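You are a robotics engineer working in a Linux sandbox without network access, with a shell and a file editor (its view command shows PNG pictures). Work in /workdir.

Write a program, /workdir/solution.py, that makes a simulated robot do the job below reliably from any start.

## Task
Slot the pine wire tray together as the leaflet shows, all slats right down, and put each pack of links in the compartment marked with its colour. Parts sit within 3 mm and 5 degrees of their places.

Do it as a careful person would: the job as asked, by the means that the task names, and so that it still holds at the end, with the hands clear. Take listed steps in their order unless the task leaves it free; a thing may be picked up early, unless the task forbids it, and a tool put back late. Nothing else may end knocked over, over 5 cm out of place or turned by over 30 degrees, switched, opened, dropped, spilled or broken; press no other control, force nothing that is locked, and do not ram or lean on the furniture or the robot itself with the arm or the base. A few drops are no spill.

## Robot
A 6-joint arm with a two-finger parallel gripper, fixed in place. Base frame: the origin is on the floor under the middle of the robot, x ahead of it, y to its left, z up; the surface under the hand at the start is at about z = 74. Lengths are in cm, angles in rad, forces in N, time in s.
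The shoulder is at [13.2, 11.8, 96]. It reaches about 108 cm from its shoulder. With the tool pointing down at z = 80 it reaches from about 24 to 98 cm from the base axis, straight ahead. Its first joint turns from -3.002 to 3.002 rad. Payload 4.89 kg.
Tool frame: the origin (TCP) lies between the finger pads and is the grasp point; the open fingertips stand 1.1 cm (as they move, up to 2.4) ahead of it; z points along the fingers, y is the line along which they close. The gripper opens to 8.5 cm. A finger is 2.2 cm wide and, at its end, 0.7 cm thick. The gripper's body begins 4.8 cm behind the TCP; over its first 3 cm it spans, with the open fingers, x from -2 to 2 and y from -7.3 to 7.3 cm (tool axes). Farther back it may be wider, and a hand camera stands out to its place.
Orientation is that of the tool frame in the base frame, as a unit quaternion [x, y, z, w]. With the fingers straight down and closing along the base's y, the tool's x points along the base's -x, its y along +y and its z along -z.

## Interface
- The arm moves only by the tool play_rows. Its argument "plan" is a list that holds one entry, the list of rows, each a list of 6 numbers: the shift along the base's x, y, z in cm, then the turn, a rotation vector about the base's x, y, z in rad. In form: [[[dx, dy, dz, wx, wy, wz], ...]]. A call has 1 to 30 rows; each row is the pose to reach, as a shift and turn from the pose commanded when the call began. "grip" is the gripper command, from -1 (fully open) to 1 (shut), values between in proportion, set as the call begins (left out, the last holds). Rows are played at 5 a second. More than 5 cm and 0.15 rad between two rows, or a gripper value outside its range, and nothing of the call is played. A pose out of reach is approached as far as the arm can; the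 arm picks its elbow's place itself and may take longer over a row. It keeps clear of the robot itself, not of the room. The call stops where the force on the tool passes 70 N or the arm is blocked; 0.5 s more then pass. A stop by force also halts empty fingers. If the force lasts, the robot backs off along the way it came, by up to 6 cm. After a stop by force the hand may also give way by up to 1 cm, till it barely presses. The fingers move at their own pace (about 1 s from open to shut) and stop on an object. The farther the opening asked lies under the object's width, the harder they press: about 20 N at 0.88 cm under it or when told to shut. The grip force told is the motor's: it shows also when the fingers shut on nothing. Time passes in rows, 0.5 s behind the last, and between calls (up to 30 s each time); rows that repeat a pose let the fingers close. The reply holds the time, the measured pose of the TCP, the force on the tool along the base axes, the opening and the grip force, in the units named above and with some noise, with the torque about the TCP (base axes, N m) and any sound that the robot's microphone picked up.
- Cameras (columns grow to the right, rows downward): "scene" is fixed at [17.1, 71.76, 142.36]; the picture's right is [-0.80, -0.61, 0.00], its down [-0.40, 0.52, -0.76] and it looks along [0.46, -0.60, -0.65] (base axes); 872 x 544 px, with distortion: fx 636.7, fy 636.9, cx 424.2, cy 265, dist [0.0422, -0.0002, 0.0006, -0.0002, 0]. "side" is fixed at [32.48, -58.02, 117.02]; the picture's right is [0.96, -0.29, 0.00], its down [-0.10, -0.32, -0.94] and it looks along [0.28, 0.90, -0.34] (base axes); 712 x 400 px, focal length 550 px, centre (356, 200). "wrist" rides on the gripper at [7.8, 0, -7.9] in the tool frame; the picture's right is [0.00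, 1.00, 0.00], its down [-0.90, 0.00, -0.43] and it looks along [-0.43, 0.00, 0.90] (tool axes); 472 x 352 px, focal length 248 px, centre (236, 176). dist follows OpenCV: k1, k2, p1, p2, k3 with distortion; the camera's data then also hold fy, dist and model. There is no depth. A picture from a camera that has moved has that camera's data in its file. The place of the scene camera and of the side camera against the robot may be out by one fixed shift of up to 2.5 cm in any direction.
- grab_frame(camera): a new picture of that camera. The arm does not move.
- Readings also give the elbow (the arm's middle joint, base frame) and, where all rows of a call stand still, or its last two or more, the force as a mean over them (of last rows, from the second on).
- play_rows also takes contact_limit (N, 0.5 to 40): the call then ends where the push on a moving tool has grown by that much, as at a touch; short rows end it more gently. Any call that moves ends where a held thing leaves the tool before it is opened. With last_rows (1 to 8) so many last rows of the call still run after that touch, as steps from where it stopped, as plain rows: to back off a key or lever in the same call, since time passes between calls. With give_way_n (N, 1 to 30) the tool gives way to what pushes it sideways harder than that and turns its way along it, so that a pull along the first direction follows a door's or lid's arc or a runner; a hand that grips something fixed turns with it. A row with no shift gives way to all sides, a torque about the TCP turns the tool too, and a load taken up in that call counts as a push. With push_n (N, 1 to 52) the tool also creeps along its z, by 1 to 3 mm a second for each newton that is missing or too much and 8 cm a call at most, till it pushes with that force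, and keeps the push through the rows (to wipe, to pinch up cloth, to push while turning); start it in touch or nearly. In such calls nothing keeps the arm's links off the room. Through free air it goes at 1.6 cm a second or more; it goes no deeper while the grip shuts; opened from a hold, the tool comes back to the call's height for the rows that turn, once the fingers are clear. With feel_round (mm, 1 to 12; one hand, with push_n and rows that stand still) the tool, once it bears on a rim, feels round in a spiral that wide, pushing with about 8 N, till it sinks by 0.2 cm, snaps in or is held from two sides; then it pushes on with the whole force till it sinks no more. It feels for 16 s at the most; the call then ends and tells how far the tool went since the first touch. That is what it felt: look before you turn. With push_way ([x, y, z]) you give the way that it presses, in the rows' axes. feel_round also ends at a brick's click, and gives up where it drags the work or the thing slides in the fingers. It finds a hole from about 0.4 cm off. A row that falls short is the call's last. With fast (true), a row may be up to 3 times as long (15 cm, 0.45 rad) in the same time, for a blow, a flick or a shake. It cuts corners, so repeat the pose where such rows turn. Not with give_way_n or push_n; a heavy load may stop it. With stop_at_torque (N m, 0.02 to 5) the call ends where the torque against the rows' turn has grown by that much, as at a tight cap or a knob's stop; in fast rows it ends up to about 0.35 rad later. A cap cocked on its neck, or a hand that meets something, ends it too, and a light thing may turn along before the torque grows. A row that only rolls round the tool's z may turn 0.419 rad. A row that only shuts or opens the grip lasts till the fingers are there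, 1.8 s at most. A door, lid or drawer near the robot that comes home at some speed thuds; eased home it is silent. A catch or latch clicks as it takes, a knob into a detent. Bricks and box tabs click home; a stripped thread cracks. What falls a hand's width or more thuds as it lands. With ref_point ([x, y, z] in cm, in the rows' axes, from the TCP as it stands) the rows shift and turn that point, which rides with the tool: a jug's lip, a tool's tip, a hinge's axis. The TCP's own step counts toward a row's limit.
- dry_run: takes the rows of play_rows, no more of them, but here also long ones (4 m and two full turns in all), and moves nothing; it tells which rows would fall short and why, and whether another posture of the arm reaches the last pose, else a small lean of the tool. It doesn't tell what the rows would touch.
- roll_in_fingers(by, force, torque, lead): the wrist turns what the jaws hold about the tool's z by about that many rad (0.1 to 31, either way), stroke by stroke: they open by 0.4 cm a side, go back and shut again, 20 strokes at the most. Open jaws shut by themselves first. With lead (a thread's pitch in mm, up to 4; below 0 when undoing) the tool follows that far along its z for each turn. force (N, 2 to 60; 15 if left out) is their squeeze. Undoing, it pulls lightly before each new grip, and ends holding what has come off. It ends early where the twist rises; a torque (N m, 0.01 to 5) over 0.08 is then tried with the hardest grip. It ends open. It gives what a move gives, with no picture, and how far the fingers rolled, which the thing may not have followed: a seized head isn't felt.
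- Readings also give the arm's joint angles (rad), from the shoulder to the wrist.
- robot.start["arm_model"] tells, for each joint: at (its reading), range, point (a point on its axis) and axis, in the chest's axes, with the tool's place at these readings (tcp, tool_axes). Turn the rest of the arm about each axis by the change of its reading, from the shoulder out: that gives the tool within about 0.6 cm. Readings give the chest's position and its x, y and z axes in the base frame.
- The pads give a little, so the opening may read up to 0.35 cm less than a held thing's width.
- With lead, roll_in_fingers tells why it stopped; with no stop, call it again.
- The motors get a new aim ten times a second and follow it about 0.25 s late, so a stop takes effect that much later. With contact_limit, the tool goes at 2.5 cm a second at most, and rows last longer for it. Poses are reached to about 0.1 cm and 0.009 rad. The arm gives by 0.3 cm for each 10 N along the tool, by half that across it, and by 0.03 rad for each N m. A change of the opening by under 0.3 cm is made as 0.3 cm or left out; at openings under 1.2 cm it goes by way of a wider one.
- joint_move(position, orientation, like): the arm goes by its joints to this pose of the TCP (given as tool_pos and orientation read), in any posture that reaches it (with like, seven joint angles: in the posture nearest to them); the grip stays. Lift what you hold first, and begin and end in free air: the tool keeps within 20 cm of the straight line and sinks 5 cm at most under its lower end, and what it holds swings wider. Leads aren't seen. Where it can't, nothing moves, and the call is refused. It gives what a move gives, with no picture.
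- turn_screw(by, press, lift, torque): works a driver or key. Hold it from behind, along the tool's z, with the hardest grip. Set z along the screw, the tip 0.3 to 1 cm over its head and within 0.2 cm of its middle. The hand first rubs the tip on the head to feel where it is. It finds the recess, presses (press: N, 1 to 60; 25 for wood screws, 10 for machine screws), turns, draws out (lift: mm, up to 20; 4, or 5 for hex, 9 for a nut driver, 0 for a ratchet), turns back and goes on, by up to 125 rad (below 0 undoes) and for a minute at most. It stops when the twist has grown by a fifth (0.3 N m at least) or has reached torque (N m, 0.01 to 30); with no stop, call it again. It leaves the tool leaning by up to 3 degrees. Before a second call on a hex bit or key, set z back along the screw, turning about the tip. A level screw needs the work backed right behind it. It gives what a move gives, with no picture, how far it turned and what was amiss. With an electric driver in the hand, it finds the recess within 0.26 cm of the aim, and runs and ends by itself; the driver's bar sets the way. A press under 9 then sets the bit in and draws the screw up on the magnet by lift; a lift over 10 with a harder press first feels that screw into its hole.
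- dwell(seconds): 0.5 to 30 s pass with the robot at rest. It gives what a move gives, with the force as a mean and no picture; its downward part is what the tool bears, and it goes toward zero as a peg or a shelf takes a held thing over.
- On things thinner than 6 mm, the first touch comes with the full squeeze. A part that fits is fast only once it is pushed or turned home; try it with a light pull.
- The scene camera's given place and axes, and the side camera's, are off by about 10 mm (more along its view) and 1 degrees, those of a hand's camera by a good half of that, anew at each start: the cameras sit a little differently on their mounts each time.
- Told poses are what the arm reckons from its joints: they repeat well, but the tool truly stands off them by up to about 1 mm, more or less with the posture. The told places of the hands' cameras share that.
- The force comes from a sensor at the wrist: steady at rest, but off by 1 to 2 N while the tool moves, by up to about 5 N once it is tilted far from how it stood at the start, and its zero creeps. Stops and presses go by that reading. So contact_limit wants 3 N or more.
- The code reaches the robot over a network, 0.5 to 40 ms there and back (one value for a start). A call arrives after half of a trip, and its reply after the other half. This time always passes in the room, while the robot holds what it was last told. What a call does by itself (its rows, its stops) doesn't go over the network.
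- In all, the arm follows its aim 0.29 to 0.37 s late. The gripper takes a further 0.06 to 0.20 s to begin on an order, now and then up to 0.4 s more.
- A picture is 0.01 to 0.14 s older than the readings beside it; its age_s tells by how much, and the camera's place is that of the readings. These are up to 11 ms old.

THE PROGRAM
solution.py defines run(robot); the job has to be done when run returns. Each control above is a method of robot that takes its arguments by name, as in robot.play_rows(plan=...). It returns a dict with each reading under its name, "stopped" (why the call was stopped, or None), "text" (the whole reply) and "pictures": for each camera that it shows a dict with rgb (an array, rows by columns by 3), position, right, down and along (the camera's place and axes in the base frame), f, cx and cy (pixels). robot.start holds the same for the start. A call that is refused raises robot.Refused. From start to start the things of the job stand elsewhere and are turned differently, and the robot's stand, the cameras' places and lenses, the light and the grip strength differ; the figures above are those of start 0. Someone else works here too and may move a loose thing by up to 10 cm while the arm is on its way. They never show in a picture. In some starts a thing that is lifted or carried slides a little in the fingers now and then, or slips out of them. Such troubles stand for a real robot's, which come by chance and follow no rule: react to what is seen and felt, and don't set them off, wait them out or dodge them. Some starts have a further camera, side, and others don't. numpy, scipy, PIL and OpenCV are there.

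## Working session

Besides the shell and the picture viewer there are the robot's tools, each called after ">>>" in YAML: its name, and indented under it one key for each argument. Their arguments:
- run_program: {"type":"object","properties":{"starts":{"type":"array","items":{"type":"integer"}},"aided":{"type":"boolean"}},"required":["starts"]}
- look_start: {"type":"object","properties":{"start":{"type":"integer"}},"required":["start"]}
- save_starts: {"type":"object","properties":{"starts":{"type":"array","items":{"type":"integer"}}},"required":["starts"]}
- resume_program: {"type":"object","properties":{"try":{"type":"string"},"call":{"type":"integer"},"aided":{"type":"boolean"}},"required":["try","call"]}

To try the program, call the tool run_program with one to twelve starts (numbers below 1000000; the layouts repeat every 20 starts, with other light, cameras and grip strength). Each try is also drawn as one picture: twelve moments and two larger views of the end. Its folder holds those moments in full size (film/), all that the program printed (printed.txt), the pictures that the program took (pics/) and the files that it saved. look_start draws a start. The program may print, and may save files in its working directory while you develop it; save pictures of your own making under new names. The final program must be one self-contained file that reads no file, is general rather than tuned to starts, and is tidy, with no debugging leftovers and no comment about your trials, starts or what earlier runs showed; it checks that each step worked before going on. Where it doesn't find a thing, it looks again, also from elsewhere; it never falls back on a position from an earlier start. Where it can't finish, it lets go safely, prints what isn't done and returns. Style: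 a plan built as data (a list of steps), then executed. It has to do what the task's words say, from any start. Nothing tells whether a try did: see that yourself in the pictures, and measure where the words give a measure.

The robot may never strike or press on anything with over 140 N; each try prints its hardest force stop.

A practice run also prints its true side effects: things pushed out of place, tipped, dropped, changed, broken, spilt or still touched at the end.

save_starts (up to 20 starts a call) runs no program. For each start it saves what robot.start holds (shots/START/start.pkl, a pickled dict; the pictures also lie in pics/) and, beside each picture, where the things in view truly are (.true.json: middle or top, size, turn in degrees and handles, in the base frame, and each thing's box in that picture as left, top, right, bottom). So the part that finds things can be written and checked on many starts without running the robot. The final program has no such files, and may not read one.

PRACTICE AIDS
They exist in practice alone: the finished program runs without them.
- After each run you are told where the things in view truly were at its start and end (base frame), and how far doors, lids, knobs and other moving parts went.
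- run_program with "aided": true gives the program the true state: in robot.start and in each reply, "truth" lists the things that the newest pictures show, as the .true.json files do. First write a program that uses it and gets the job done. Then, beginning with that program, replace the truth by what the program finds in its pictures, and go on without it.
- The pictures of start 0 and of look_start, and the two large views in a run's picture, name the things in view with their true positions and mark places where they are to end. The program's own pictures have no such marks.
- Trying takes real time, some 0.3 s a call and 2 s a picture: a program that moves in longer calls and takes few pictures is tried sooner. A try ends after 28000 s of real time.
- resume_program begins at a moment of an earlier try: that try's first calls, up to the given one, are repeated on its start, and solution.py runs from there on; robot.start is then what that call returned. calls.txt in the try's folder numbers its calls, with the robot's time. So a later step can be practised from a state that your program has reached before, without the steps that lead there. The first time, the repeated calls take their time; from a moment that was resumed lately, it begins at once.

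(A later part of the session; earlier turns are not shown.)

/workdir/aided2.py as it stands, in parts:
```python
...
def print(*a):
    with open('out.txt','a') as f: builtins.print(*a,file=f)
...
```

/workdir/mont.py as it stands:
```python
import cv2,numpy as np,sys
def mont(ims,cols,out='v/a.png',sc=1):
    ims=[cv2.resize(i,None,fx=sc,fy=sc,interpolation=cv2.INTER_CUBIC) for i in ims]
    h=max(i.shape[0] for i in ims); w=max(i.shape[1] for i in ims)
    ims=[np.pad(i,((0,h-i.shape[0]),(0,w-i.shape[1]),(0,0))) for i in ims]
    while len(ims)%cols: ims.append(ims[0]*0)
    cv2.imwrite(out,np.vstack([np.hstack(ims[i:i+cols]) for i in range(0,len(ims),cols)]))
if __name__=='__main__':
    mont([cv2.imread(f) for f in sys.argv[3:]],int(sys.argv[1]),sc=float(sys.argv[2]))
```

View /workdir/v/a.png

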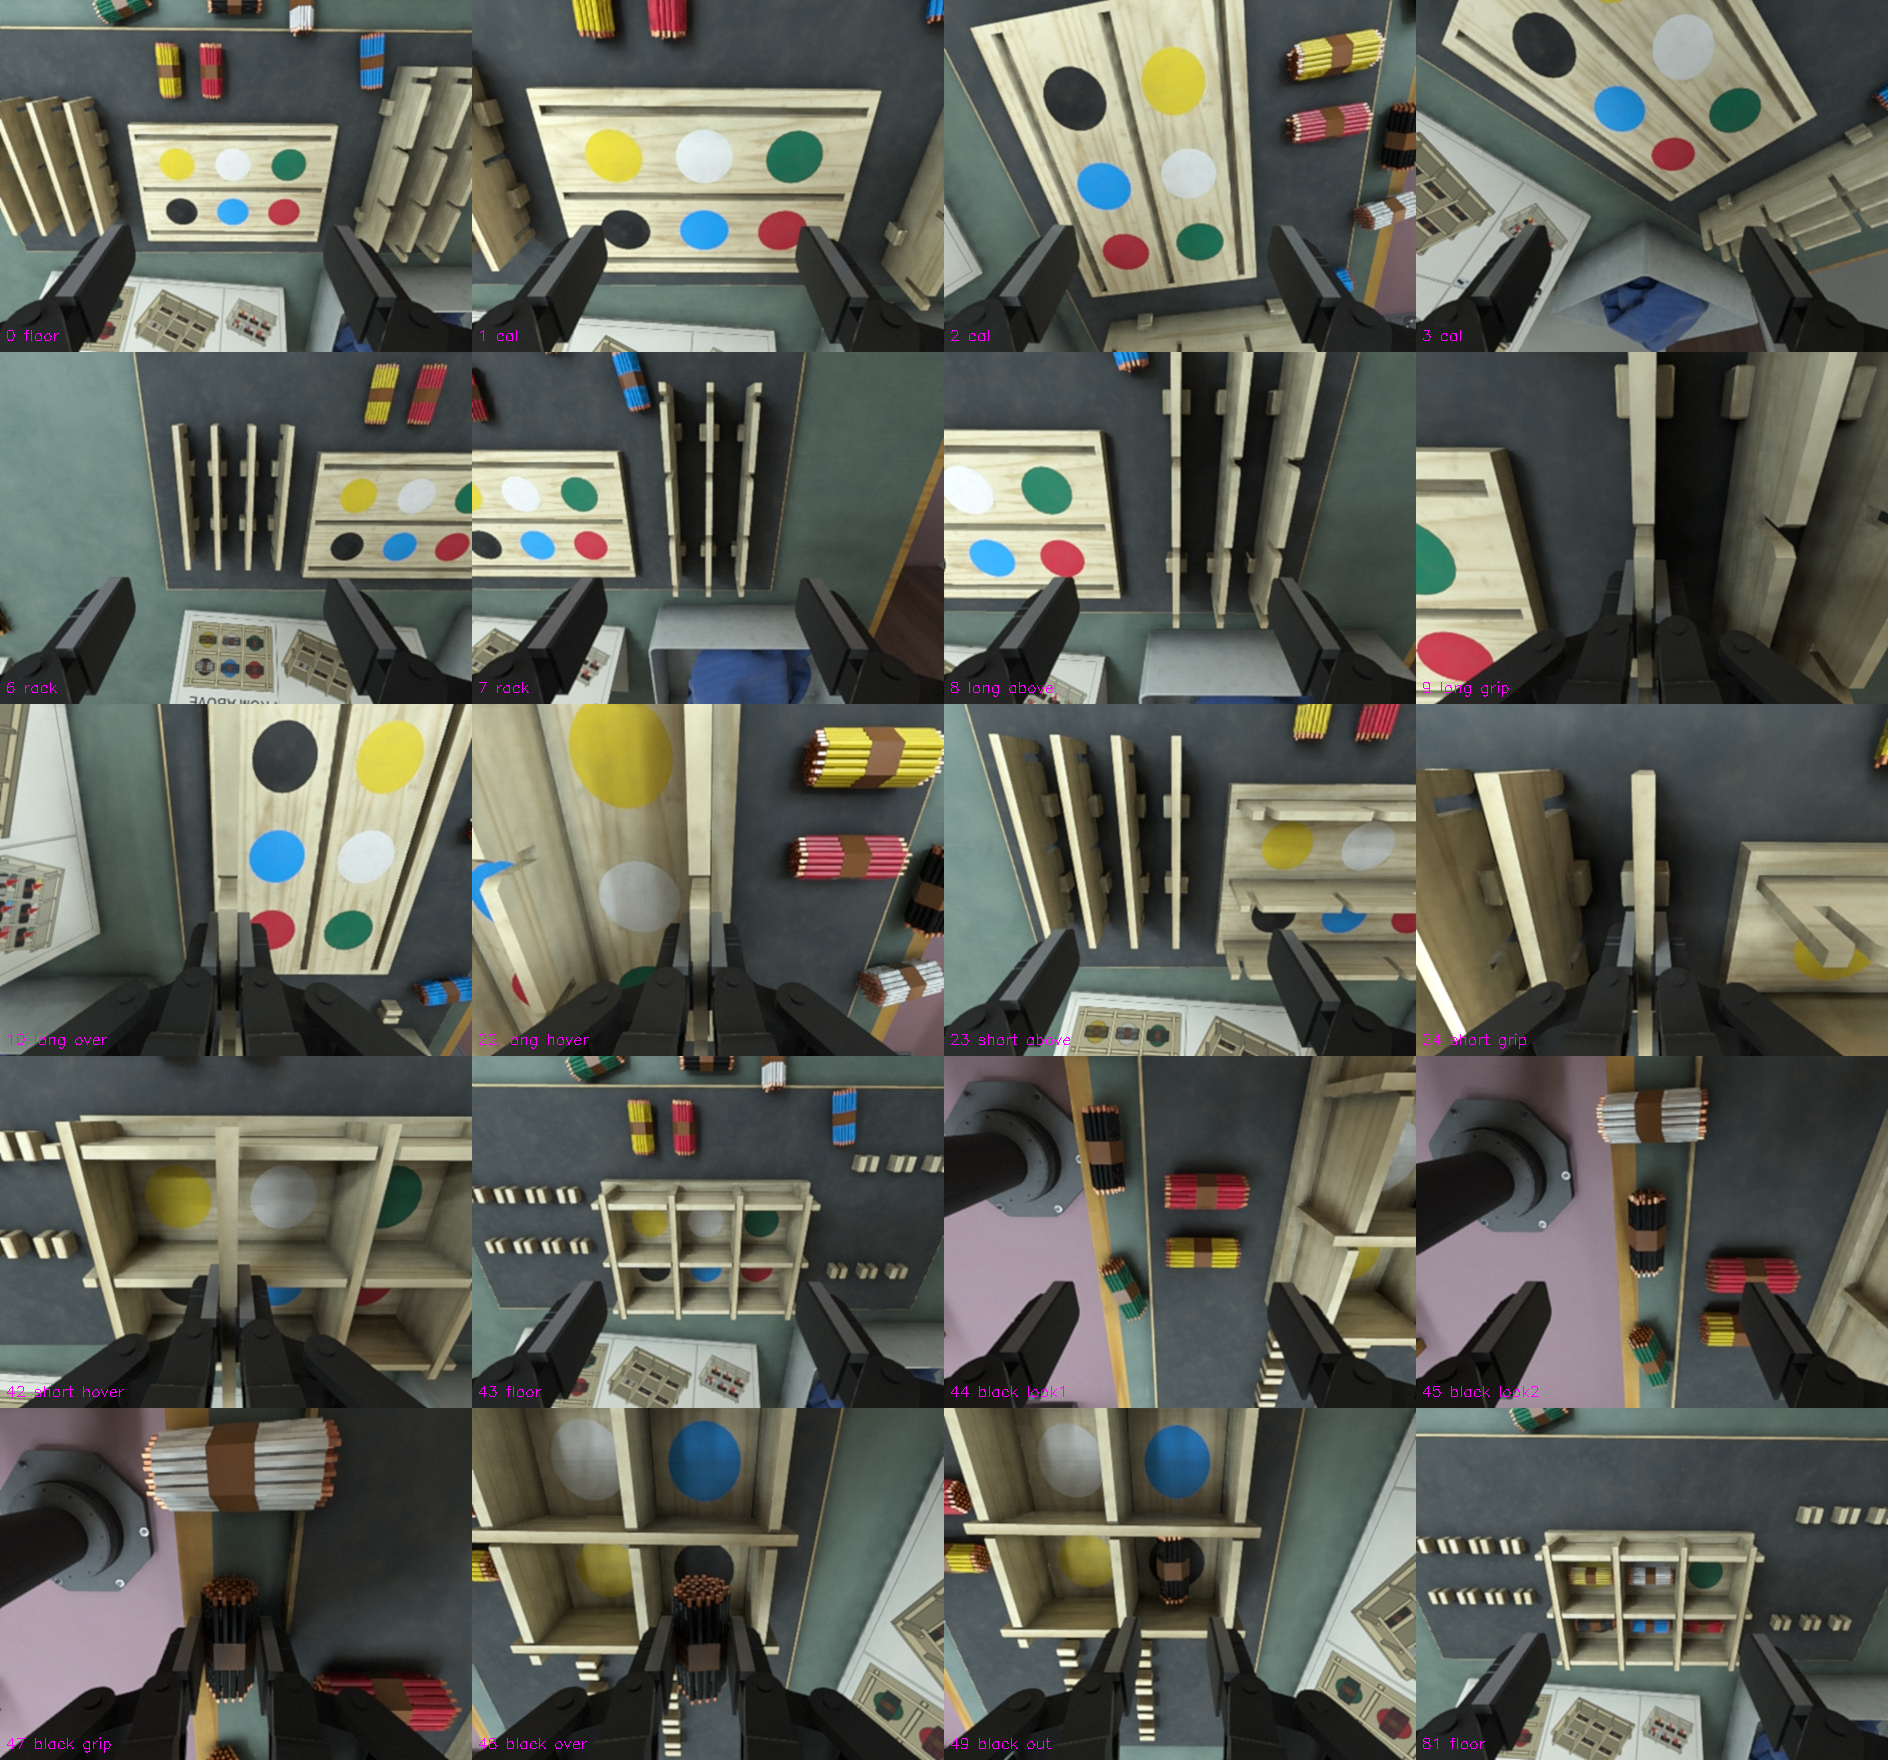

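```bash
cd /workdir && mkdir -p src && cat > src/a_geom.py <<'E'
"""Slot the pine wire tray together and stock it with the six packs of links.

Lengths are in cm, angles in rad and forces in N.  A pose is a 4 x 4 matrix in the base frame.
A slat or pack has its origin in its middle, x along its length and z up.  The tray has its
origin in the middle of the floor plate's top and y along the grooves.  The hand has its origin
at the TCP, y along the closing line and z from the fingertips towards the wrist.
"""
from collections import namedtuple
from functools import cached_property
from itertools import product

import cv2
import numpy as np
from numpy.linalg import inv, norm
from scipy.ndimage import gaussian_filter1d, map_coordinates
from scipy.optimize import least_squares, linear_sum_assignment
from scipy.spatial.transform import Rotation

DEG = np.pi / 180

# ---------------------------------------------------------------------------------- the kit

TABLE_HEIGHT = 74.0                     # as told; a first guess for the measured height
BOARD = (33.0, 70.0, 1.0)
PLATE = (18.4, 26.6, 1.4)
DOTS = list(product((-3.8, 3.8), (-7.6, 0.0, 7.6)))
DOT_RADIUS = 2.4
WALL_HEIGHT = 5.0                       # top of a seated slat over the plate
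SLAT_THICKNESS = 0.6
NOTCH_MOUTH = 1.04
HOLDER = (1.8, 2.3, 1.6)
PACK_LENGTH, PACK_WIDTH, PACK_HEIGHT = 5.8, 2.6, 2.25       # a hexagonal bundle on a flat

# notches: those in the top edge; holders: where the rack holds it; travel: how far it slots in;
# grips: places along it from which the hand's camera sees a notch or an end of it.
SlatKind = namedtuple('SlatKind', 'name length height notches holders travel grips')
LONG = SlatKind('long slat', 25.4, 5.8, (-11.4, -3.8, 3.8, 11.4), (-8.0, 8.0), 0.8, (0.0, -1.0))
SHORT = SlatKind('short slat', 17.8, 5.0, (), (-3.8, 3.8), 5.0, (-1.9,))


# --------------------------------------------------------------------------------- geometry

def pose(x=0.0, y=0.0, z=0.0, yaw=0.0, pitch=0.0, roll=0.0):
    matrix = np.eye(4)
    matrix[:3, :3] = Rotation.from_euler('ZYX', (yaw, pitch, roll)).as_matrix()
    matrix[:3, 3] = x, y, z
    return matrix


def coords(matrix):
    """The inverse of pose(): x, y, z, yaw, pitch and roll."""
    return np.r_[matrix[:3, 3], Rotation.from_matrix(matrix[:3, :3]).as_euler('ZYX')]


def raised(matrix, by):
    return pose(z=by) @ matrix


def at_height(matrix, z):
    return raised(matrix, z - matrix[2, 3])


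def carried(matrix, points):
    return np.asarray(points) @ matrix[:3, :3].T + matrix[:3, 3]


def unit(vectors):
    return vectors / (norm(vectors, axis=-1, keepdims=True) + 1e-12)


def spread(low, high, gap):
    return np.linspace(low, high, int(np.ceil((high - low) / gap)) + 1)


HALF_TURN = pose(yaw=np.pi)


class Solid(namedtuple('Solid', 'pose normals halves')):
    """A convex body: all that lies between some pairs of parallel faces."""

    def distance(self, points):
        """How far the points lie outside (a lower bound); negative inside."""
        return (abs(carried(inv(self.pose), points) @ self.normals.T) - self.halves).max(-1)

    def hides(self, eye, points):
        """Whether the body stands between the eye and each point."""
        back = inv(self.pose)
        start = carried(back, eye) @ self.normals.T
        run = carried(back, points) @ self.normals.T - start + 1e-9
        ends = np.array([(-self.halves - start) / run, (self.halves - start) / run])
        enter, leave = ends.min(0).max(-1), ends.max(0).min(-1)
        return (enter < leave) & (leave > 0) & ((1 - enter) * norm(points - eye, axis=-1) > 0.4)


def box(middle, size, margin=0.0):
    return Solid(middle, np.eye(3), np.array(size) / 2 + margin)


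def slat_solid(kind, middle, margin=0.0):
    return box(middle, (kind.length, SLAT_THICKNESS, kind.height), margin)


def pack_solid(middle):
    normals = [(1, 0, 0)] + [(0, np.sin(a), np.cos(a)) for a in (-60 * DEG, 0, 60 * DEG)]
    return Solid(middle, np.array(normals), np.array([PACK_LENGTH] + 3 * [PACK_HEIGHT]) / 2)


def clearance(points, solids):
    return min(solid.distance(points).min() for solid in solids)


E
cat > src/c_view.py <<'E'
# --------------------------------------------------------------------------------- pictures

class View:
    """A picture with its camera.  mount corrects the told camera pose; blockers hide things."""

    def __init__(self, picture, mount=np.eye(4), blockers=()):
        self.rgb = np.asarray(picture['rgb'], np.float32)
        self.focal = np.array([picture['f'], picture.get('fy', picture['f'])])
        self.centre = np.array([picture['cx'], picture['cy']]) - 0.5
        self.bulge = picture.get('dist', [0.0])[0]
        self.told = pose(*picture['position'])
        axes = np.transpose([picture['right'], picture['down'], picture['along']])
        self.told[:3, :3] = Rotation.from_matrix(axes).as_matrix()
        self.camera = self.told @ mount
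        self.blockers = list(blockers)

    @cached_property
    def pale(self):
        """High on pine and white, low on the mat and on strong colours."""
        return self.rgb.min(2)

    def project(self, points, camera=None):
        local = carried(inv(self.camera if camera is None else camera), points)
        flat = local[..., :2] / np.maximum(local[..., 2:], 1e-3)
        flat *= 1 + self.bulge * np.minimum((flat ** 2).sum(-1, keepdims=True), 1)
        return flat * self.focal + self.centre

    def sees(self, points, solids=()):
        pixels = self.project(points)
        seen = ((pixels > 3) & (pixels < np.array(self.rgb.shape[1::-1]) - 4)).all(-1)
        for solid in self.blockers + list(solids):
            seen[seen] = ~solid.hides(self.camera[:3, 3], points[seen])
        return seen

    def read(self, image, points):
        """The values of an image of this view where the points show."""
        pixels = self.project(points)
        return map_coordinates(image, [pixels[..., 1], pixels[..., 0]], order=1, mode='nearest')

    def match(self, edges, where, reach, solids):
        """Look within reach pixels for a model's edges: model points, pixels, normals, count."""
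        edges = edges[self.sees(carried(where, edges[:, 0]), solids)]
        points, outward = edges[:, 0], edges[:, 1]
        pixels = self.project(carried(where, points))
        along = self.project(carried(where, points + 0.01 * np.cross(outward, (0, 0, 1)))) - pixels
        normals = unit(along[:, ::-1] * (1, -1))
        steps = np.arange(-reach - 1, reach + 1.01, 0.25)
        line = pixels[:, None] + steps[:, None] * normals[:, None]
        values = map_coordinates(self.pale, [line[..., 1], line[..., 0]], order=3, mode='nearest')
        fall = -4 * gaussian_filter1d(values ** GAMMA, 2.5, axis=1, order=1, mode='nearest')
        before, here, after = fall[:, :-2], fall[:, 1:-1], fall[:, 2:]
        contrast = here / (GAMMA * np.maximum(values[:, 1:-1], 20) ** (GAMMA - 1))
        peaks = np.where((here >= before) & (here > after) & (contrast > 3), here, 0)
        best = np.arange(len(points)), peaks.argmax(1)
        shift = steps[1:-1][best[1]] + 0.125 * ((before - after) / (before - 2 * here + after - 1e-9))[best]
        found = peaks[best] > 0
        return Match(self, points[found], (pixels + shift[:, None] * normals)[found], normals[found], len(points))

GAMMA = 2


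class Match(namedtuple('Match', 'view points pixels normals sought')):
    """Model points and the places across their edges at which a view shows them."""

    def misses(self, where, camera=None):
        return ((self.view.project(carried(where, self.points), camera) - self.pixels) * self.normals).sum(1)


def outline(x_low, x_high, width, z, gap=0.5):
    """Edge samples (point, direction from light to dark) round a light, level rectangle."""
    edges = [((x, side * width / 2, z), (0, side, 0))
             for side in (-1, 1) for x in spread(x_low + 0.2, x_high - 0.2, gap)]
    edges += [((x, y, z), (side, 0, 0)) for side, x in ((-1, x_low), (1, x_high))
              for y in spread(0.15 - width / 2, width / 2 - 0.15, min(gap, width / 8))]
    return np.array(edges)


def plate_edges():
    rays = [np.array([np.cos(a), np.sin(a), 0]) for a in np.arange(0, 360, 12) * DEG]
    dots = [(np.r_[dot, 0] + DOT_RADIUS * ray, -ray) for dot in DOTS for ray in rays]
    return np.concatenate([outline(-PLATE[0] / 2, PLATE[0] / 2, PLATE[1], 0), dots])


def slat_edges(kind):
    """The outline of a slat's top, between its notches."""
    cuts = [n + side * NOTCH_MOUTH / 2 for n in kind.notches for side in (-1, 1)]
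    cuts = [-kind.length / 2] + cuts + [kind.length / 2]
    return np.concatenate([outline(low, high, SLAT_THICKNESS, kind.height / 2)
                           for low, high in zip(cuts[::2], cuts[1::2])])


def adjust(where, slack, misses, scale):
    """The pose near where with the least misses; slack tells how free each of its coords is."""
    slack = np.array(slack, float)
    free = np.diag(slack)[slack > 0]
    best = least_squares(lambda d: np.r_[misses(where @ pose(*(d @ free))), scale * d],
                         np.zeros(len(free)), loss='cauchy', f_scale=scale, max_nfev=30)
    return where @ pose(*(best.x @ free))


def fit_edges(views, edges, where, slack, reaches=(6, 3, 2), solids=()):
    """Fit a model to the pictures: its pose, and the share of its visible edges that agree."""
    for reach in reaches:
        matches = [view.match(edges, where, reach, solids) for view in views]
        where = adjust(where, slack, lambda at: np.concatenate([m.misses(at) for m in matches]), reach / 5)
    agreeing = sum((abs(m.misses(where)) < 1).sum() for m in matches)
    return where, agreeing / max(sum(m.sought for m in matches), 20)


def level_grid(middle, radius, per_cm):
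    """Points of a level square round a point; x runs along the columns and y along the rows."""
    steps = np.arange(-round(radius * per_cm), round(radius * per_cm) + 1) / per_cm
    return np.stack([*np.meshgrid(steps, steps), np.zeros((len(steps),) * 2)], -1) + middle


def turned_grid(radius, per_cm, yaw):
    """x and y, in the frame of a thing that is turned by yaw, of a level grid round it."""
    local = carried(pose(yaw=-yaw), level_grid(0, radius, per_cm))
    return local[..., 0], local[..., 1]


# ---------------------------------------------------------------- finding the plate and board

def spot_plate(view, middle, radius):
    """The rough pose of the dotted plate within a square round a point, or None."""
    per_cm, size = 2, 17
    grid = level_grid(middle, radius + size, per_cm)
    seen = view.sees(grid)
    if not seen.any():
        return None
    plan = view.read(cv2.GaussianBlur(view.pale, (0, 0), 1.5), grid)
    plan[~seen] = plan[seen].mean()
    inner = (slice(size * per_cm, -size * per_cm),) * 2
    best, found = 0.0, None
    for yaw in np.arange(-90, 90, 5) * DEG:
        x, y = turned_grid(size, per_cm, yaw)
        outside = np.maximum(abs(x) - PLATE[0] / 2, abs(y) - PLATE[1] / 2)
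        dotted = np.min([np.hypot(x - dx, y - dy) for dx, dy in DOTS], 0) < DOT_RADIUS
        pattern = np.float32((outside < 0) - 0.8 * dotted)
        scores = cv2.matchTemplate(plan, pattern, cv2.TM_CCOEFF_NORMED, mask=np.float32(outside < 1.5))
        scores = np.where(seen[inner] & (abs(scores) <= 1), scores, 0)
        if scores.max() > best:
            best, found = scores.max(), pose(*grid[inner].reshape(-1, 3)[scores.argmax()], yaw)
    return found, best


E
cat > src/b_arm.py <<'E'
# ---------------------------------------------------------------------------------- the hand

FULLY_OPEN = 8.5
TOOL_IN_HAND = Rotation.from_quat([0, 1, 0, 0])


def tip_depth(opening):
    """How far the fingertips stand ahead of the TCP; they swing forward as they close."""
    return np.sqrt(5.75 ** 2 - (opening / 2 - 0.57) ** 2) - 3.3


def hand_blockers(hand, opening):
    """Boxes that cover the fingers in the pictures of the hand's camera."""
    tip = -tip_depth(opening)
    fingers = [box(hand @ pose(0, side * (opening / 2 + 0.7), tip + 2), (2.2, 1.4, 4), 0.3) for side in (-1, 1)]
    return fingers + [box(hand @ pose(z=tip + 7), (4.2, 16, 6))]


def hand_pose(reading):
    hand = pose(*reading['tool_pos'])
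    hand[:3, :3] = (Rotation.from_quat(reading['orientation']) * TOOL_IN_HAND.inv()).as_matrix()
    return hand


E
cat > dev.py <<'E'
import glob,pickle,json,time,sys
for f in sorted(glob.glob('/workdir/src/[a-y]_*.py')): exec(compile(open(f).read(),f,'exec'))
from mont import mont
np.set_printoptions(precision=2,suppress=True,linewidth=170)
LOGS={s:f'runs/006_start{s}/log.pkl' for s in (6,7,9,10,11,14,15,19)}
def load(s): return pickle.load(open(LOGS[s] if s in LOGS else s,'rb'))
def wview(o,mount=np.eye(4)):
    return View(o['pictures']['wrist'],mount,hand_blockers(hand_pose(o['tool']),o['tool']['grip_width']))
def truth(o,name): return [t for t in o['truth'] if name in t['name']]
def cd(T):
    c=coords(T); c[3:]/=DEG; return c
E
cat > t1.py <<'E'
from dev import *
for s in range(20):
    d=pickle.load(open(f'shots/{s}/start.pkl','rb'))
    T=[t for c in ('scene','side') for t in json.load(open(f'shots/{s}/pics/000_{c}.true.json'))['things']]
    L=sorted([t['centre'] for t in T if 'long' in t['name']],key=lambda c:c[1]); F=np.array([L[0][0]+3.5,L[0][1]-20,76.4,0,0,0])
    out=[]
    t=time.time()
    for c in d['pictures']:
        r=spot_plate(View(d['pictures'][c]),(60,0,76.4),70)
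        out.append((c,(cd(r[0])-F)[[0,1,3]].round(1).tolist(),round(float(r[1]),2)))
    print(s,out,round(time.time()-t,1))
E
python t1.py
```

```text
0 [('scene', [8.5, 2.0, -90.0], 0.43), ('wrist', [-12.5, -50.0, 0.0], 0.47), ('side', [1.5, 2.5, 0.0], 0.7)] 1.6
1 [('scene', [-2.5, -1.5, 0.0], 0.73), ('wrist', [0.5, 1.0, 0.0], 0.62), ('side', [0.0, -1.0, 0.0], 0.65)] 1.7
2 [('scene', [1.0, 2.0, 0.0], 0.73), ('wrist', [-1.0, 0.5, 0.0], 0.58), ('side', [1.0, 1.0, 0.0], 0.73)] 1.8
3 [('scene', [2.5, -1.0, 0.0], 0.77), ('wrist', [-0.5, -0.5, 0.0], 0.55), ('side', [0.5, 2.0, 0.0], 0.59)] 1.6
4 [('scene', [3.0, 1.5, 0.0], 0.62), ('wrist', [4.0, 4.0, -90.0], 0.43), ('side', [0.5, -0.5, 0.0], 0.71)] 1.8
5 [('scene', [-0.5, -1.0, 0.0], 0.74), ('wrist', [0.0, -0.5, 0.0], 0.51), ('side', [2.0, -5.0, 0.0], 0.56)] 1.7
6 [('scene', [-1.0, -3.5, 0.0], 0.63), ('wrist', [-30.0, -49.5, 0.0], 0.4), ('side', [-0.5, -1.5, 0.0], 0.63)] 1.6
7 [('scene', [0.5, -1.0, 0.0], 0.71), ('wrist', [-14.0, -67.5, 0.0], 0.41), ('side', [1.5, 1.5, 0.0], 0.69)] 1.6
8 [('scene', [-0.5, 1.5, 0.0], 0.77), ('wrist', [0.0, 0.5, 0.0], 0.54), ('side', [2.0, 3.0, 0.0], 0.63)] 1.7
9 [('scene', [-2.0, -0.5, 0.0], 0.74), ('wrist', [1.0, 0.5, 0.0], 0.5), ('side', [-2.0, -0.5, 0.0], 0.72)] 1.6
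10 [('scene', [2.5, 2.0, 0.0], 0.59), ('wrist', [3.5, 3.0, -90.0], 0.57), ('side', [0.0, -1.5, 0.0], 0.69)] 1.6
11 [('scene', [0.5, 1.0, 0.0], 0.75), ('wrist', [0.0, 0.0, 0.0], 0.62), ('side', [2.5, 2.5, 0.0], 0.6)] 2.0
12 [('scene', [-1.0, -0.5, 0.0], 0.73), ('wrist', [-15.5, -47.0, 0.0], 0.42), ('side', [0.0, 0.5, 0.0], 0.67)] 1.8
13 [('scene', [-1.0, -1.5, 0.0], 0.74), ('wrist', [-15.0, -47.5, 0.0], 0.46), ('side', [4.5, -5.0, 0.0], 0.62)] 1.6
14 [('scene', [2.0, -1.0, 0.0], 0.63), ('wrist', [-0.5, -0.5, 0.0], 0.51), ('side', [3.0, 1.0, 0.0], 0.62)] 1.8
15 [('scene', [1.5, -0.5, 0.0], 0.74), ('wrist', [-15.5, -64.5, 0.0], 0.4), ('side', [0.5, 0.0, 0.0], 0.68)] 1.7
16 [('scene', [1.0, 0.0, 0.0], 0.78), ('wrist', [-36.5, -42.5, 0.0], 0.51), ('side', [0.0, 0.0, 0.0], 0.64)] 1.7
17 [('scene', [0.0, 0.5, 0.0], 0.73), ('wrist', [0.0, -0.5, 0.0], 0.71), ('side', [2.5, 2.5, 0.0], 0.56)] 1.9
18 [('scene', [-1.5, 1.5, 0.0], 0.77), ('wrist', [0.0, -1.0, 0.0], 0.64), ('side', [6.0, 4.0, 0.0], 0.5)] 2.1
19 [('scene', [-1.5, -1.0, 0.0], 0.7), ('wrist', [0.5, -0.5, 0.0], 0.71), ('side', [-0.5, 0.5, 0.0], 0.63)] 2.0
```

```bash
cd /workdir && python - <<'E'
s=open('src/c_view.py').read()
i=s.index('def turned_grid')
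s=s[:i]+'''def shifted(plan, offset, per_cm):
    """What a plan view holds at an offset (x, y) from each of its points."""
    shift = np.float32([[1, 0, -offset[0] * per_cm], [0, 1, -offset[1] * per_cm]])
    return cv2.warpAffine(plan, shift, plan.shape[::-1])


# ---------------------------------------------------------------- finding the plate and board

def spot_plate(view, middle, radius):
    """The rough pose of the plate near a point, known by its five dark dots, or None."""
    per_cm = 3
    grid = level_grid(middle, radius + 12, per_cm)
    plan = cv2.GaussianBlur(view.read(view.pale, grid) * view.sees(grid), (0, 0), 1)
    round_dot = [np.array([np.cos(a), np.sin(a)]) for a in np.arange(30, 360, 60) * DEG]
    pine = np.min([shifted(plan, (DOT_RADIUS + 0.7) * way, per_cm) for way in round_dot], 0)
    dot = np.mean([shifted(plan, (DOT_RADIUS - 0.7) * way, per_cm) for way in round_dot], 0)
    dotted = (pine - dot) / (pine + 20)
    best, found = 0.0, None
    for yaw in np.arange(-90, 90, 3) * DEG:
        turn = pose(yaw=yaw)[:2, :2]
        scores = np.sort([shifted(dotted, turn @ place, per_cm) for place in DOTS], 0)[1:3].mean(0)
        if scores.max() > best:
            best, found = scores.max(), pose(*grid.reshape(-1, 3)[scores.argmax()], yaw)
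    return found, best


'''
open('src/c_view.py','w').write(s)
E
python t1.py
```

```text
Traceback (most recent call last):
  File "/workdir/t1.py", line 10, in <module>
    out.append((c,(cd(r[0])-F)[[0,1,3]].round(1).tolist(),round(float(r[1]),2)))
                   ~~^^^^^^
  File "/workdir/dev.py", line 11, in cd
    c=coords(T); c[3:]/=DEG; return c
  File "/workdir/src/a_geom.py", line 52, in coords
    return np.r_[matrix[:3, 3], Rotation.from_matrix(matrix[:3, :3]).as_euler('ZYX')]
                 ~~~~~~^^^^^^^
TypeError: 'NoneType' object is not subscriptable
```

```bash
cd /workdir && sed -i 's/out.append((c,(cd/out.append((c,None) if r[0] is None else (c,(cd/' t1.py && python t1.py
```

```text
0 [('scene', [5.3, -2.7, 0.0], 0.07), ('wrist', None), ('side', [1.3, 2.3, 0.0], 0.44)] 4.8
1 [('scene', [-2.3, -1.3, 0.0], 0.48), ('wrist', [0.7, 1.0, 0.0], 0.45), ('side', [0.0, -1.3, 0.0], 0.47)] 4.8
2 [('scene', [1.0, 2.0, 0.0], 0.46), ('wrist', None), ('side', [1.3, 1.0, 0.0], 0.43)] 4.3
3 [('scene', [2.7, -1.0, 0.0], 0.51), ('wrist', None), ('side', [0.7, 2.3, 0.0], 0.27)] 4.2
4 [('scene', [3.0, 1.7, 0.0], 0.43), ('wrist', [4.7, 3.3, -90.0], 0.04), ('side', [0.3, -0.3, 0.0], 0.46)] 4.1
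5 [('scene', [-0.7, -1.3, 0.0], 0.43), ('wrist', [0.0, -0.7, 0.0], 0.09), ('side', [2.0, -5.0, 0.0], 0.35)] 3.9
6 [('scene', [-1.0, -3.3, 0.0], 0.43), ('wrist', None), ('side', [-0.7, -1.3, 0.0], 0.51)] 4.1
7 [('scene', [0.7, -1.0, 0.0], 0.45), ('wrist', None), ('side', [1.7, 1.3, 0.0], 0.47)] 4.0
8 [('scene', [-0.3, 1.7, 0.0], 0.53), ('wrist', None), ('side', [2.0, 2.7, 0.0], 0.45)] 4.8
9 [('scene', [-2.0, -0.3, 0.0], 0.46), ('wrist', None), ('side', [-2.0, -0.7, 0.0], 0.47)] 3.9
10 [('scene', [2.7, 2.0, 0.0], 0.46), ('wrist', [0.0, -1.0, 0.0], 0.16), ('side', [-0.3, -1.3, 0.0], 0.46)] 4.1
11 [('scene', [0.7, 1.0, 0.0], 0.42), ('wrist', [-0.3, 0.0, 3.0], 0.16), ('side', [2.3, 2.3, 0.0], 0.44)] 3.8
12 [('scene', [-1.0, -0.3, 0.0], 0.46), ('wrist', None), ('side', [0.3, 0.3, 0.0], 0.48)] 4.0
13 [('scene', [-1.0, -1.3, 0.0], 0.43), ('wrist', [0.3, 0.3, 0.0], 0.02), ('side', [4.3, -4.7, 3.0], 0.29)] 3.7
14 [('scene', [2.0, -0.7, 0.0], 0.42), ('wrist', [-21.0, -5.0, -69.0], 0.0), ('side', [3.0, 1.0, 0.0], 0.49)] 4.1
15 [('scene', [1.3, -0.3, 0.0], 0.49), ('wrist', None), ('side', [0.7, 0.0, 0.0], 0.51)] 4.0
16 [('scene', [1.0, 0.0, 0.0], 0.49), ('wrist', [4.3, -10.7, -90.0], 0.0), ('side', [-0.3, -0.3, 0.0], 0.51)] 4.4
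17 [('scene', [0.3, 0.7, 0.0], 0.47), ('wrist', [0.0, -0.3, 0.0], 0.11), ('side', [2.7, 2.7, 0.0], 0.49)] 4.6
18 [('scene', [-1.3, 1.7, 0.0], 0.47), ('wrist', [0.0, -1.0, 0.0], 0.17), ('side', [6.0, 4.0, 0.0], 0.18)] 4.0
19 [('scene', [-1.7, -0.7, 0.0], 0.46), ('wrist', [0.7, -0.3, 0.0], 0.51), ('side', [-0.7, 0.7, 0.0], 0.52)] 4.1
```

```bash
cd /workdir && cat > t2.py <<'E'
from dev import *
ims=[]
for s,F in ((0,(68,21)),(6,(73,11))):
  d=pickle.load(open(f'shots/{s}/start.pkl','rb'))
  v=View(d['pictures']['scene']); g=level_grid((*F,76.4),25,10)
  ims.append(np.dstack([v.read(v.rgb[...,k],g) for k in (2,1,0)]).astype(np.uint8))
  ims.append(np.dstack([v.read(v.pale,g)*v.sees(g)]*3).astype(np.uint8))
mont(ims,4,sc=.8)
E
python t2.py
```

```text
(no output)
```

View /workdir/v/a.png

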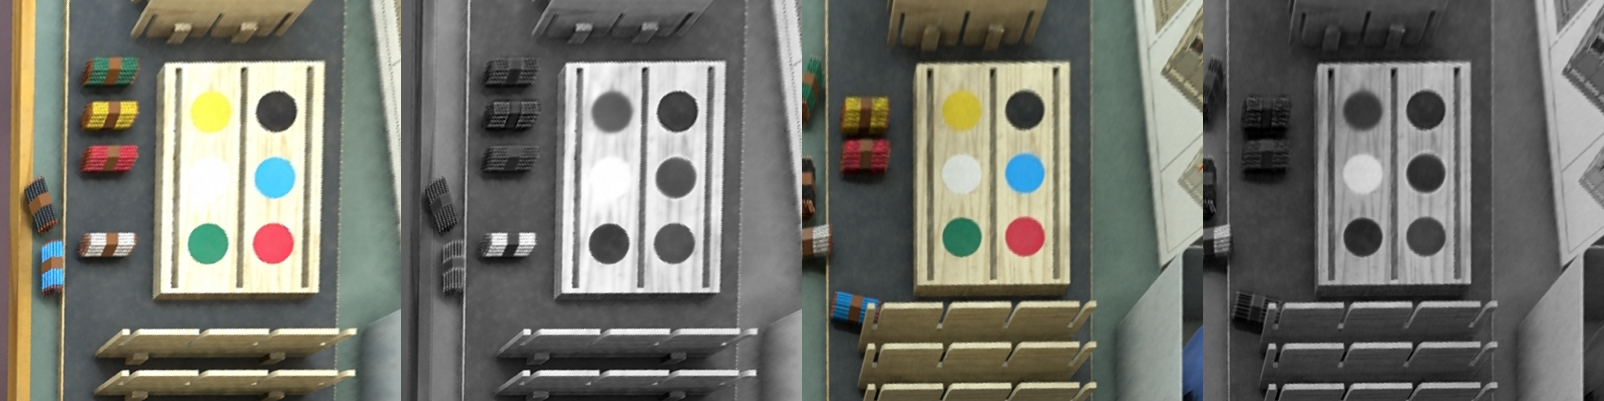

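```bash
cd /workdir && python - <<'E'
s=open('src/c_view.py').read()
i=s.index('def spot_plate')
s=s[:i]+'''def spot_plate(view, middle, radius):
    """The rough pose of the plate near a point, known by its five dark dots, or None."""
    per_cm = 4
    grid = level_grid(middle, radius + 12, per_cm)
    plan = cv2.GaussianBlur(view.read(view.pale, grid) * view.sees(grid), (0, 0), 1)
    ways = [np.array([np.cos(a), np.sin(a)]) for a in np.arange(30, 360, 60) * DEG]
    pine = np.min([shifted(plan, (DOT_RADIUS + 0.8) * way, per_cm) for way in ways], 0)
    dot = np.max([shifted(plan, (DOT_RADIUS - 0.9) * way, per_cm) for way in ways], 0)
    dotted = cv2.GaussianBlur(np.maximum((pine - dot) / (pine + 20), 0), (0, 0), 2)
    spots = grid[(dotted == cv2.dilate(dotted, np.ones((15, 15)))) & (dotted > 0.12)] @ (1, 1j, 0)
    marks = np.array(DOTS) @ (1, 1j)
    least, found = 1.0, None
    for first, last in product(spots, spots):
        turn = (last - first) / (marks[2] - marks[0])
        centre = first - turn * marks[0]
        miss = np.sort(abs(centre + turn * marks[:, None] - spots).min(1))[4]
        if abs(abs(turn) - 1) < 0.17 and miss < least:
            eye = view.camera[:3, 3]
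            place = eye + ((centre.real, centre.imag, middle[2]) - eye) / abs(turn)
            least, found = miss, pose(*place, np.angle(turn ** 2) / 2)
    return found


def calibrate(views, plate):
    """The camera's true mount and the plate's pose, from views with the hand turned about."""
    matches = []
    for view in views:
        own = spot_plate(view, plate[:3, 3], 6)
        if own is not None:
            own, agreeing = fit_edges([view], plate_edges(), own, (2, 2, 2, 0.05, 0.05, 0.05))
            if agreeing > 0.6:
                matches.append(view.match(plate_edges(), own, 2, ()))
    if len(matches) < 4:
        print(len(matches))

    def misses(guess):
        mount, where = pose(*guess[:6]), plate @ pose(*guess[6:10])
        return np.concatenate([m.misses(where, m.view.told @ mount) + guess[10] for m in matches])

    guess = np.zeros(11)
    for scale in (3, 0.4):
        guess = least_squares(misses, guess, loss='cauchy', f_scale=scale, x_scale='jac').x
    return pose(*guess[:6]), plate @ pose(*guess[6:10]), np.median(abs(misses(guess))), guess[10], len(matches)


'''
open('src/c_view.py','w').write(s)
E
sed -i 's/out.append(.*/out.append((c,None) if r is None else (c,(cd(r)-F)[:4].round(1).tolist()))/' t1.py; python t1.py
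cat > t2.py <<'E'
from dev import *
import dev
M={}
for s in LOGS:
  L=load(s); t=time.time()
  for dev.GAMMA in (1,2,3):
    V=[wview(o) for o in L[:6]]
    F=np.array(truth(L[0],'floor')[0]['centre'])+[0,0,.7]
    p=spot_plate(V[0],F+[2,3,0],10)
    m,P,r,b,n=calibrate(V,p); 
    if dev.GAMMA==2: M[s]=(m,P)
    print(s,dev.GAMMA,cd(m),cd(P)[:4]-np.r_[F,0],round(r,2),round(b,2),n,round(time.time()-t,1))
pickle.dump(M,open('M.pkl','wb'))
E
python t2.py
```

```text
0 [('scene', [0.8, 1.4, 5.2, 0.9]), ('wrist', None), ('side', [0.7, 0.7, 0.8, 0.0])] 0.6
1 [('scene', [-2.5, -1.2, 0.4, 0.0]), ('wrist', [-0.2, 0.0, 1.3, 0.0]), ('side', [-0.2, -1.1, 0.1, -0.9])] 0.6
2 [('scene', [0.2, 1.1, 1.7, 1.8]), ('wrist', None), ('side', [1.0, 1.1, 0.1, 0.0])] 0.6
3 [('scene', [3.7, -0.3, -1.4, 0.0]), ('wrist', None), ('side', None)] 0.6
4 [('scene', [1.7, -0.8, 2.4, -1.8]), ('wrist', None), ('side', [1.2, -1.4, -0.5, 0.0])] 0.4
5 [('scene', [-1.4, 0.2, 1.9, 0.0]), ('wrist', None), ('side', [-1.3, -1.9, 1.9, 0.0])] 0.4
6 [('scene', [-2.2, -0.9, 2.0, 0.0]), ('wrist', None), ('side', [-0.1, -0.6, -0.6, 0.0])] 0.4
7 [('scene', [-0.9, 0.5, 1.6, -0.9]), ('wrist', None), ('side', [0.9, -0.5, 0.9, 0.0])] 0.4
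8 [('scene', [-0.6, 1.5, 0.3, 0.0]), ('wrist', None), ('side', [-0.5, 0.3, 1.1, 0.0])] 0.4
9 [('scene', [-2.1, -0.0, 0.2, 0.9]), ('wrist', None), ('side', [-1.2, -0.0, -0.6, 0.0])] 0.4
10 [('scene', [0.5, 0.3, 2.0, 0.0]), ('wrist', None), ('side', [-0.1, -1.1, 0.2, 0.0])] 0.4
11 [('scene', [0.1, 2.2, 1.3, 0.0]), ('wrist', None), ('side', [1.2, 1.2, 0.8, 0.0])] 0.4
12 [('scene', [-1.7, 0.7, 1.4, 0.0]), ('wrist', None), ('side', [1.0, 1.5, -0.5, 0.0])] 0.4
13 [('scene', [-0.6, -2.0, -0.9, -1.0]), ('wrist', None), ('side', [-0.9, 1.6, 2.8, 1.8])] 0.4
14 [('scene', [1.1, 1.7, 2.0, 0.9]), ('wrist', None), ('side', [1.8, -0.2, 0.9, 0.0])] 0.4
15 [('scene', [1.3, -0.3, 0.3, 0.0]), ('wrist', None), ('side', [2.2, 2.2, -1.1, 1.9])] 0.4
16 [('scene', [1.7, -0.6, -1.0, 0.0]), ('wrist', None), ('side', [-0.4, -0.6, 0.1, 0.0])] 0.4
17 [('scene', [0.1, 0.9, 0.2, 0.9]), ('wrist', None), ('side', [1.0, 0.0, 1.7, 0.0])] 0.4
18 [('scene', [-1.7, 1.5, 0.3, 0.9]), ('wrist', None), ('side', [-0.0, -1.6, 3.6, -1.8])] 0.4
19 [('scene', [-2.4, 0.5, 1.2, 0.0]), ('wrist', [0.6, -0.2, 0.1, 0.0]), ('side', [-1.1, -0.8, 1.0, 0.0])] 0.4
2
6 1 [ -12.17  -13.1    74.24 -149.28   13.78  -47.03] [-11.15  -2.51 -72.31 146.12] 0.1 0.54 2 2.1
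2
6 2 [ -14.93   11.85    7.85 -117.     23.11  -36.53] [ -9.87   0.56  -1.65 114.18] 0.09 0.25 2 3.8
2
6 3 [-14.31   6.47   4.64 -84.34  25.48 -22.81] [-7.52  2.45 -1.08 84.38] 0.09 0.06 2 5.3
3
7 1 [ 0.16  0.24 -1.29  0.2   0.77 -0.55] [-0.03  0.08  0.79  0.17] 0.12 0.33 3 0.3
3
7 2 [ 0.21  2.   -4.96  0.41  0.67 -0.54] [-0.03  0.06  4.85 -0.07] 0.12 0.15 3 0.6
3
7 3 [ 0.23  2.89 -6.83  0.51  0.62 -0.53] [-0.03  0.05  6.92 -0.17] 0.12 0.03 3 0.9
1
9 1 [ 0.02  0.18 -0.13 -0.47 -0.05 -0.16] [ 0.29 -0.14  0.82  0.17] 0.09 0.48 1 0.2
1
9 2 [-0.07 -0.1  -0.35 -0.32 -0.08 -0.1 ] [-0.09 -0.26  0.88  0.01] 0.1 0.28 1 0.4
1
9 3 [-0.86 -0.75  0.31 -0.21 -0.12 -0.08] [-0.42 -1.08  0.01 -0.1 ] 0.11 0.15 1 0.6
2
10 1 [ 3.33  1.41  1.   14.16 -6.24 -0.74] [  0.62  -1.43  -0.17 -15.65] 0.11 0.37 2 0.5
2
10 2 [ 3.53  1.58  0.95 15.24 -6.71 -0.86] [  0.64  -1.55  -0.06 -16.82] 0.11 0.19 2 1.0
2
10 3 [ 3.39  1.43  1.05 14.54 -6.38 -0.77] [  0.62  -1.47  -0.21 -16.04] 0.12 0.07 2 1.6
2
11 1 [ -13.55   15.63    9.46 -136.54   18.25  -43.97] [-10.78  -1.34  -1.34 134.23] 0.11 0.34 2 1.1
2
11 2 [ -14.63   13.19    8.5  -122.91   21.95  -39.24] [-10.25  -0.08  -1.53 120.91] 0.12 0.19 2 2.1
2
11 3 [ -14.95   11.31    8.93 -115.24   23.48  -36.27] [ -9.85   0.54  -2.74 113.66] 0.12 0.08 2 3.0
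3
14 1 [ -0.21  16.48 -34.51   0.96  -0.41  -0.14] [ 0.02 -0.28 37.48 -1.59] 0.11 0.42 3 0.3
3
14 2 [ -0.23  14.33 -30.     0.86  -0.35  -0.13] [ 0.02 -0.26 32.48 -1.48] 0.11 0.22 3 0.6
3
14 3 [ -0.24  13.21 -27.64   0.79  -0.32  -0.12] [ 0.03 -0.24 29.87 -1.4 ] 0.12 0.08 3 0.9
2
15 1 [ 3.28  1.27  1.46 13.18 -6.22 -1.23] [  0.59  -1.33   0.45 -14.33] 0.09 0.39 2 0.4
2
15 2 [ 1.78  0.76  0.85  5.97 -2.87 -0.61] [ 0.31 -0.57  0.77 -6.4 ] 0.09 0.2 2 0.7
2
15 3 [ 0.77  0.53  0.49  1.34 -0.67 -0.44] [ 0.08 -0.1   1.   -1.27] 0.1 0.07 2 1.1
3
19 1 [ 0.31 -5.86 10.4  -0.59 -0.05 -0.17] [  0.03   0.12 -12.07   0.37] 0.12 0.27 3 0.3
3
19 2 [ 0.39 -3.53  5.53 -0.28 -0.19 -0.16] [ 0.02  0.08 -6.67  0.03] 0.12 0.12 3 0.6
3
19 3 [ 0.44 -2.33  3.02 -0.11 -0.27 -0.15] [ 0.01  0.07 -3.88 -0.15] 0.13 0.02 3 0.9
```

```bash
cd /workdir && python - <<'E'
s=open('src/c_view.py').read()
i=s.index('def calibrate')
s=s[:i]+'''def calibrate(views, plate):
    """The camera's true mount and the plate's pose, from its height and views from all round."""
    matches = []
    for view in views:
        own = spot_plate(view, plate[:3, 3], 6)
        own, agreeing = fit_edges([view], plate_edges(), plate if own is None else own,
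                                  (2, 2, 2, 0.03, 0.03, 0.03), (20, 12, 6, 3) if own is None else (8, 3))
        if agreeing > 0.6:
            matches.append(view.match(plate_edges(), own, 2, ()))
    if len(matches) < len(views) - 1:
        return None

    def misses(guess):
        mount, where = pose(*guess[:6]), plate @ pose(*guess[6:8], yaw=guess[8])
        return np.concatenate([m.misses(where, m.view.told @ mount) for m in matches])

    guess = np.zeros(9)
    for scale in (3, 0.4):
        guess = least_squares(misses, guess, loss='cauchy', f_scale=scale, x_scale='jac').x
    if np.quantile(abs(misses(guess)), 0.85) > 1:
        return None
    return pose(*guess[:6]), plate @ pose(*guess[6:8], yaw=guess[8])


'''
s=s.replace("values ** GAMMA","values ** 3").replace("here / (GAMMA * np.maximum(values[:, 1:-1], 20) ** (GAMMA - 1))","here / (3 * np.maximum(values[:, 1:-1], 20) ** 2)").replace("\nGAMMA = 2\n","")
open('src/c_view.py','w').write(s)
E
cat > t2.py <<'E'
from dev import *
M={}
for s in LOGS:
    L=load(s); t=time.time()
    V=[wview(o) for o in L[:6]]
    F=np.array(truth(L[0],'floor')[0]['centre'])+[0,0,.7]
    p=spot_plate(V[0],F+[2,3,0],10)
    m,P=calibrate(V,at_height(p,76.4)); 
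    M[s]=(m,P)
    print(s,cd(m),cd(P)[:4]-np.r_[F,0],round(time.time()-t,1))
pickle.dump(M,open('M.pkl','wb'))
E
python t2.py
```

```text
6 [ 0.27  0.17  0.45 -0.38  0.3   0.24] [-0.04  0.01  0.   -0.05] 0.4
7 [ 0.17 -0.12 -0.57  0.31  0.73 -0.58] [-0.03  0.07  0.    0.06] 0.4
9 [ 0.19 -0.35  0.5  -0.32 -0.11 -0.01] [-0.02 -0.    0.    0.01] 0.4
10 [ 0.32  0.42  0.35 -0.06  0.29  0.17] [ 0.01 -0.04  0.    0.03] 0.4
11 [ 0.23  0.15  0.52  0.52 -0.1   0.  ] [ 0.01 -0.    0.    0.16] 0.5
14 [-0.41  0.37 -0.67 -0.39  0.14 -0.06] [ 0.06 -0.09  0.   -0.12] 0.5
15 [ 0.49  0.01  1.38  0.23 -0.06 -0.48] [ 0.01  0.03  0.   -0.02] 0.6
19 [ 0.48 -0.64 -0.48 -0.16 -0.33 -0.12] [ 0.01  0.07  0.   -0.13] 0.6
```

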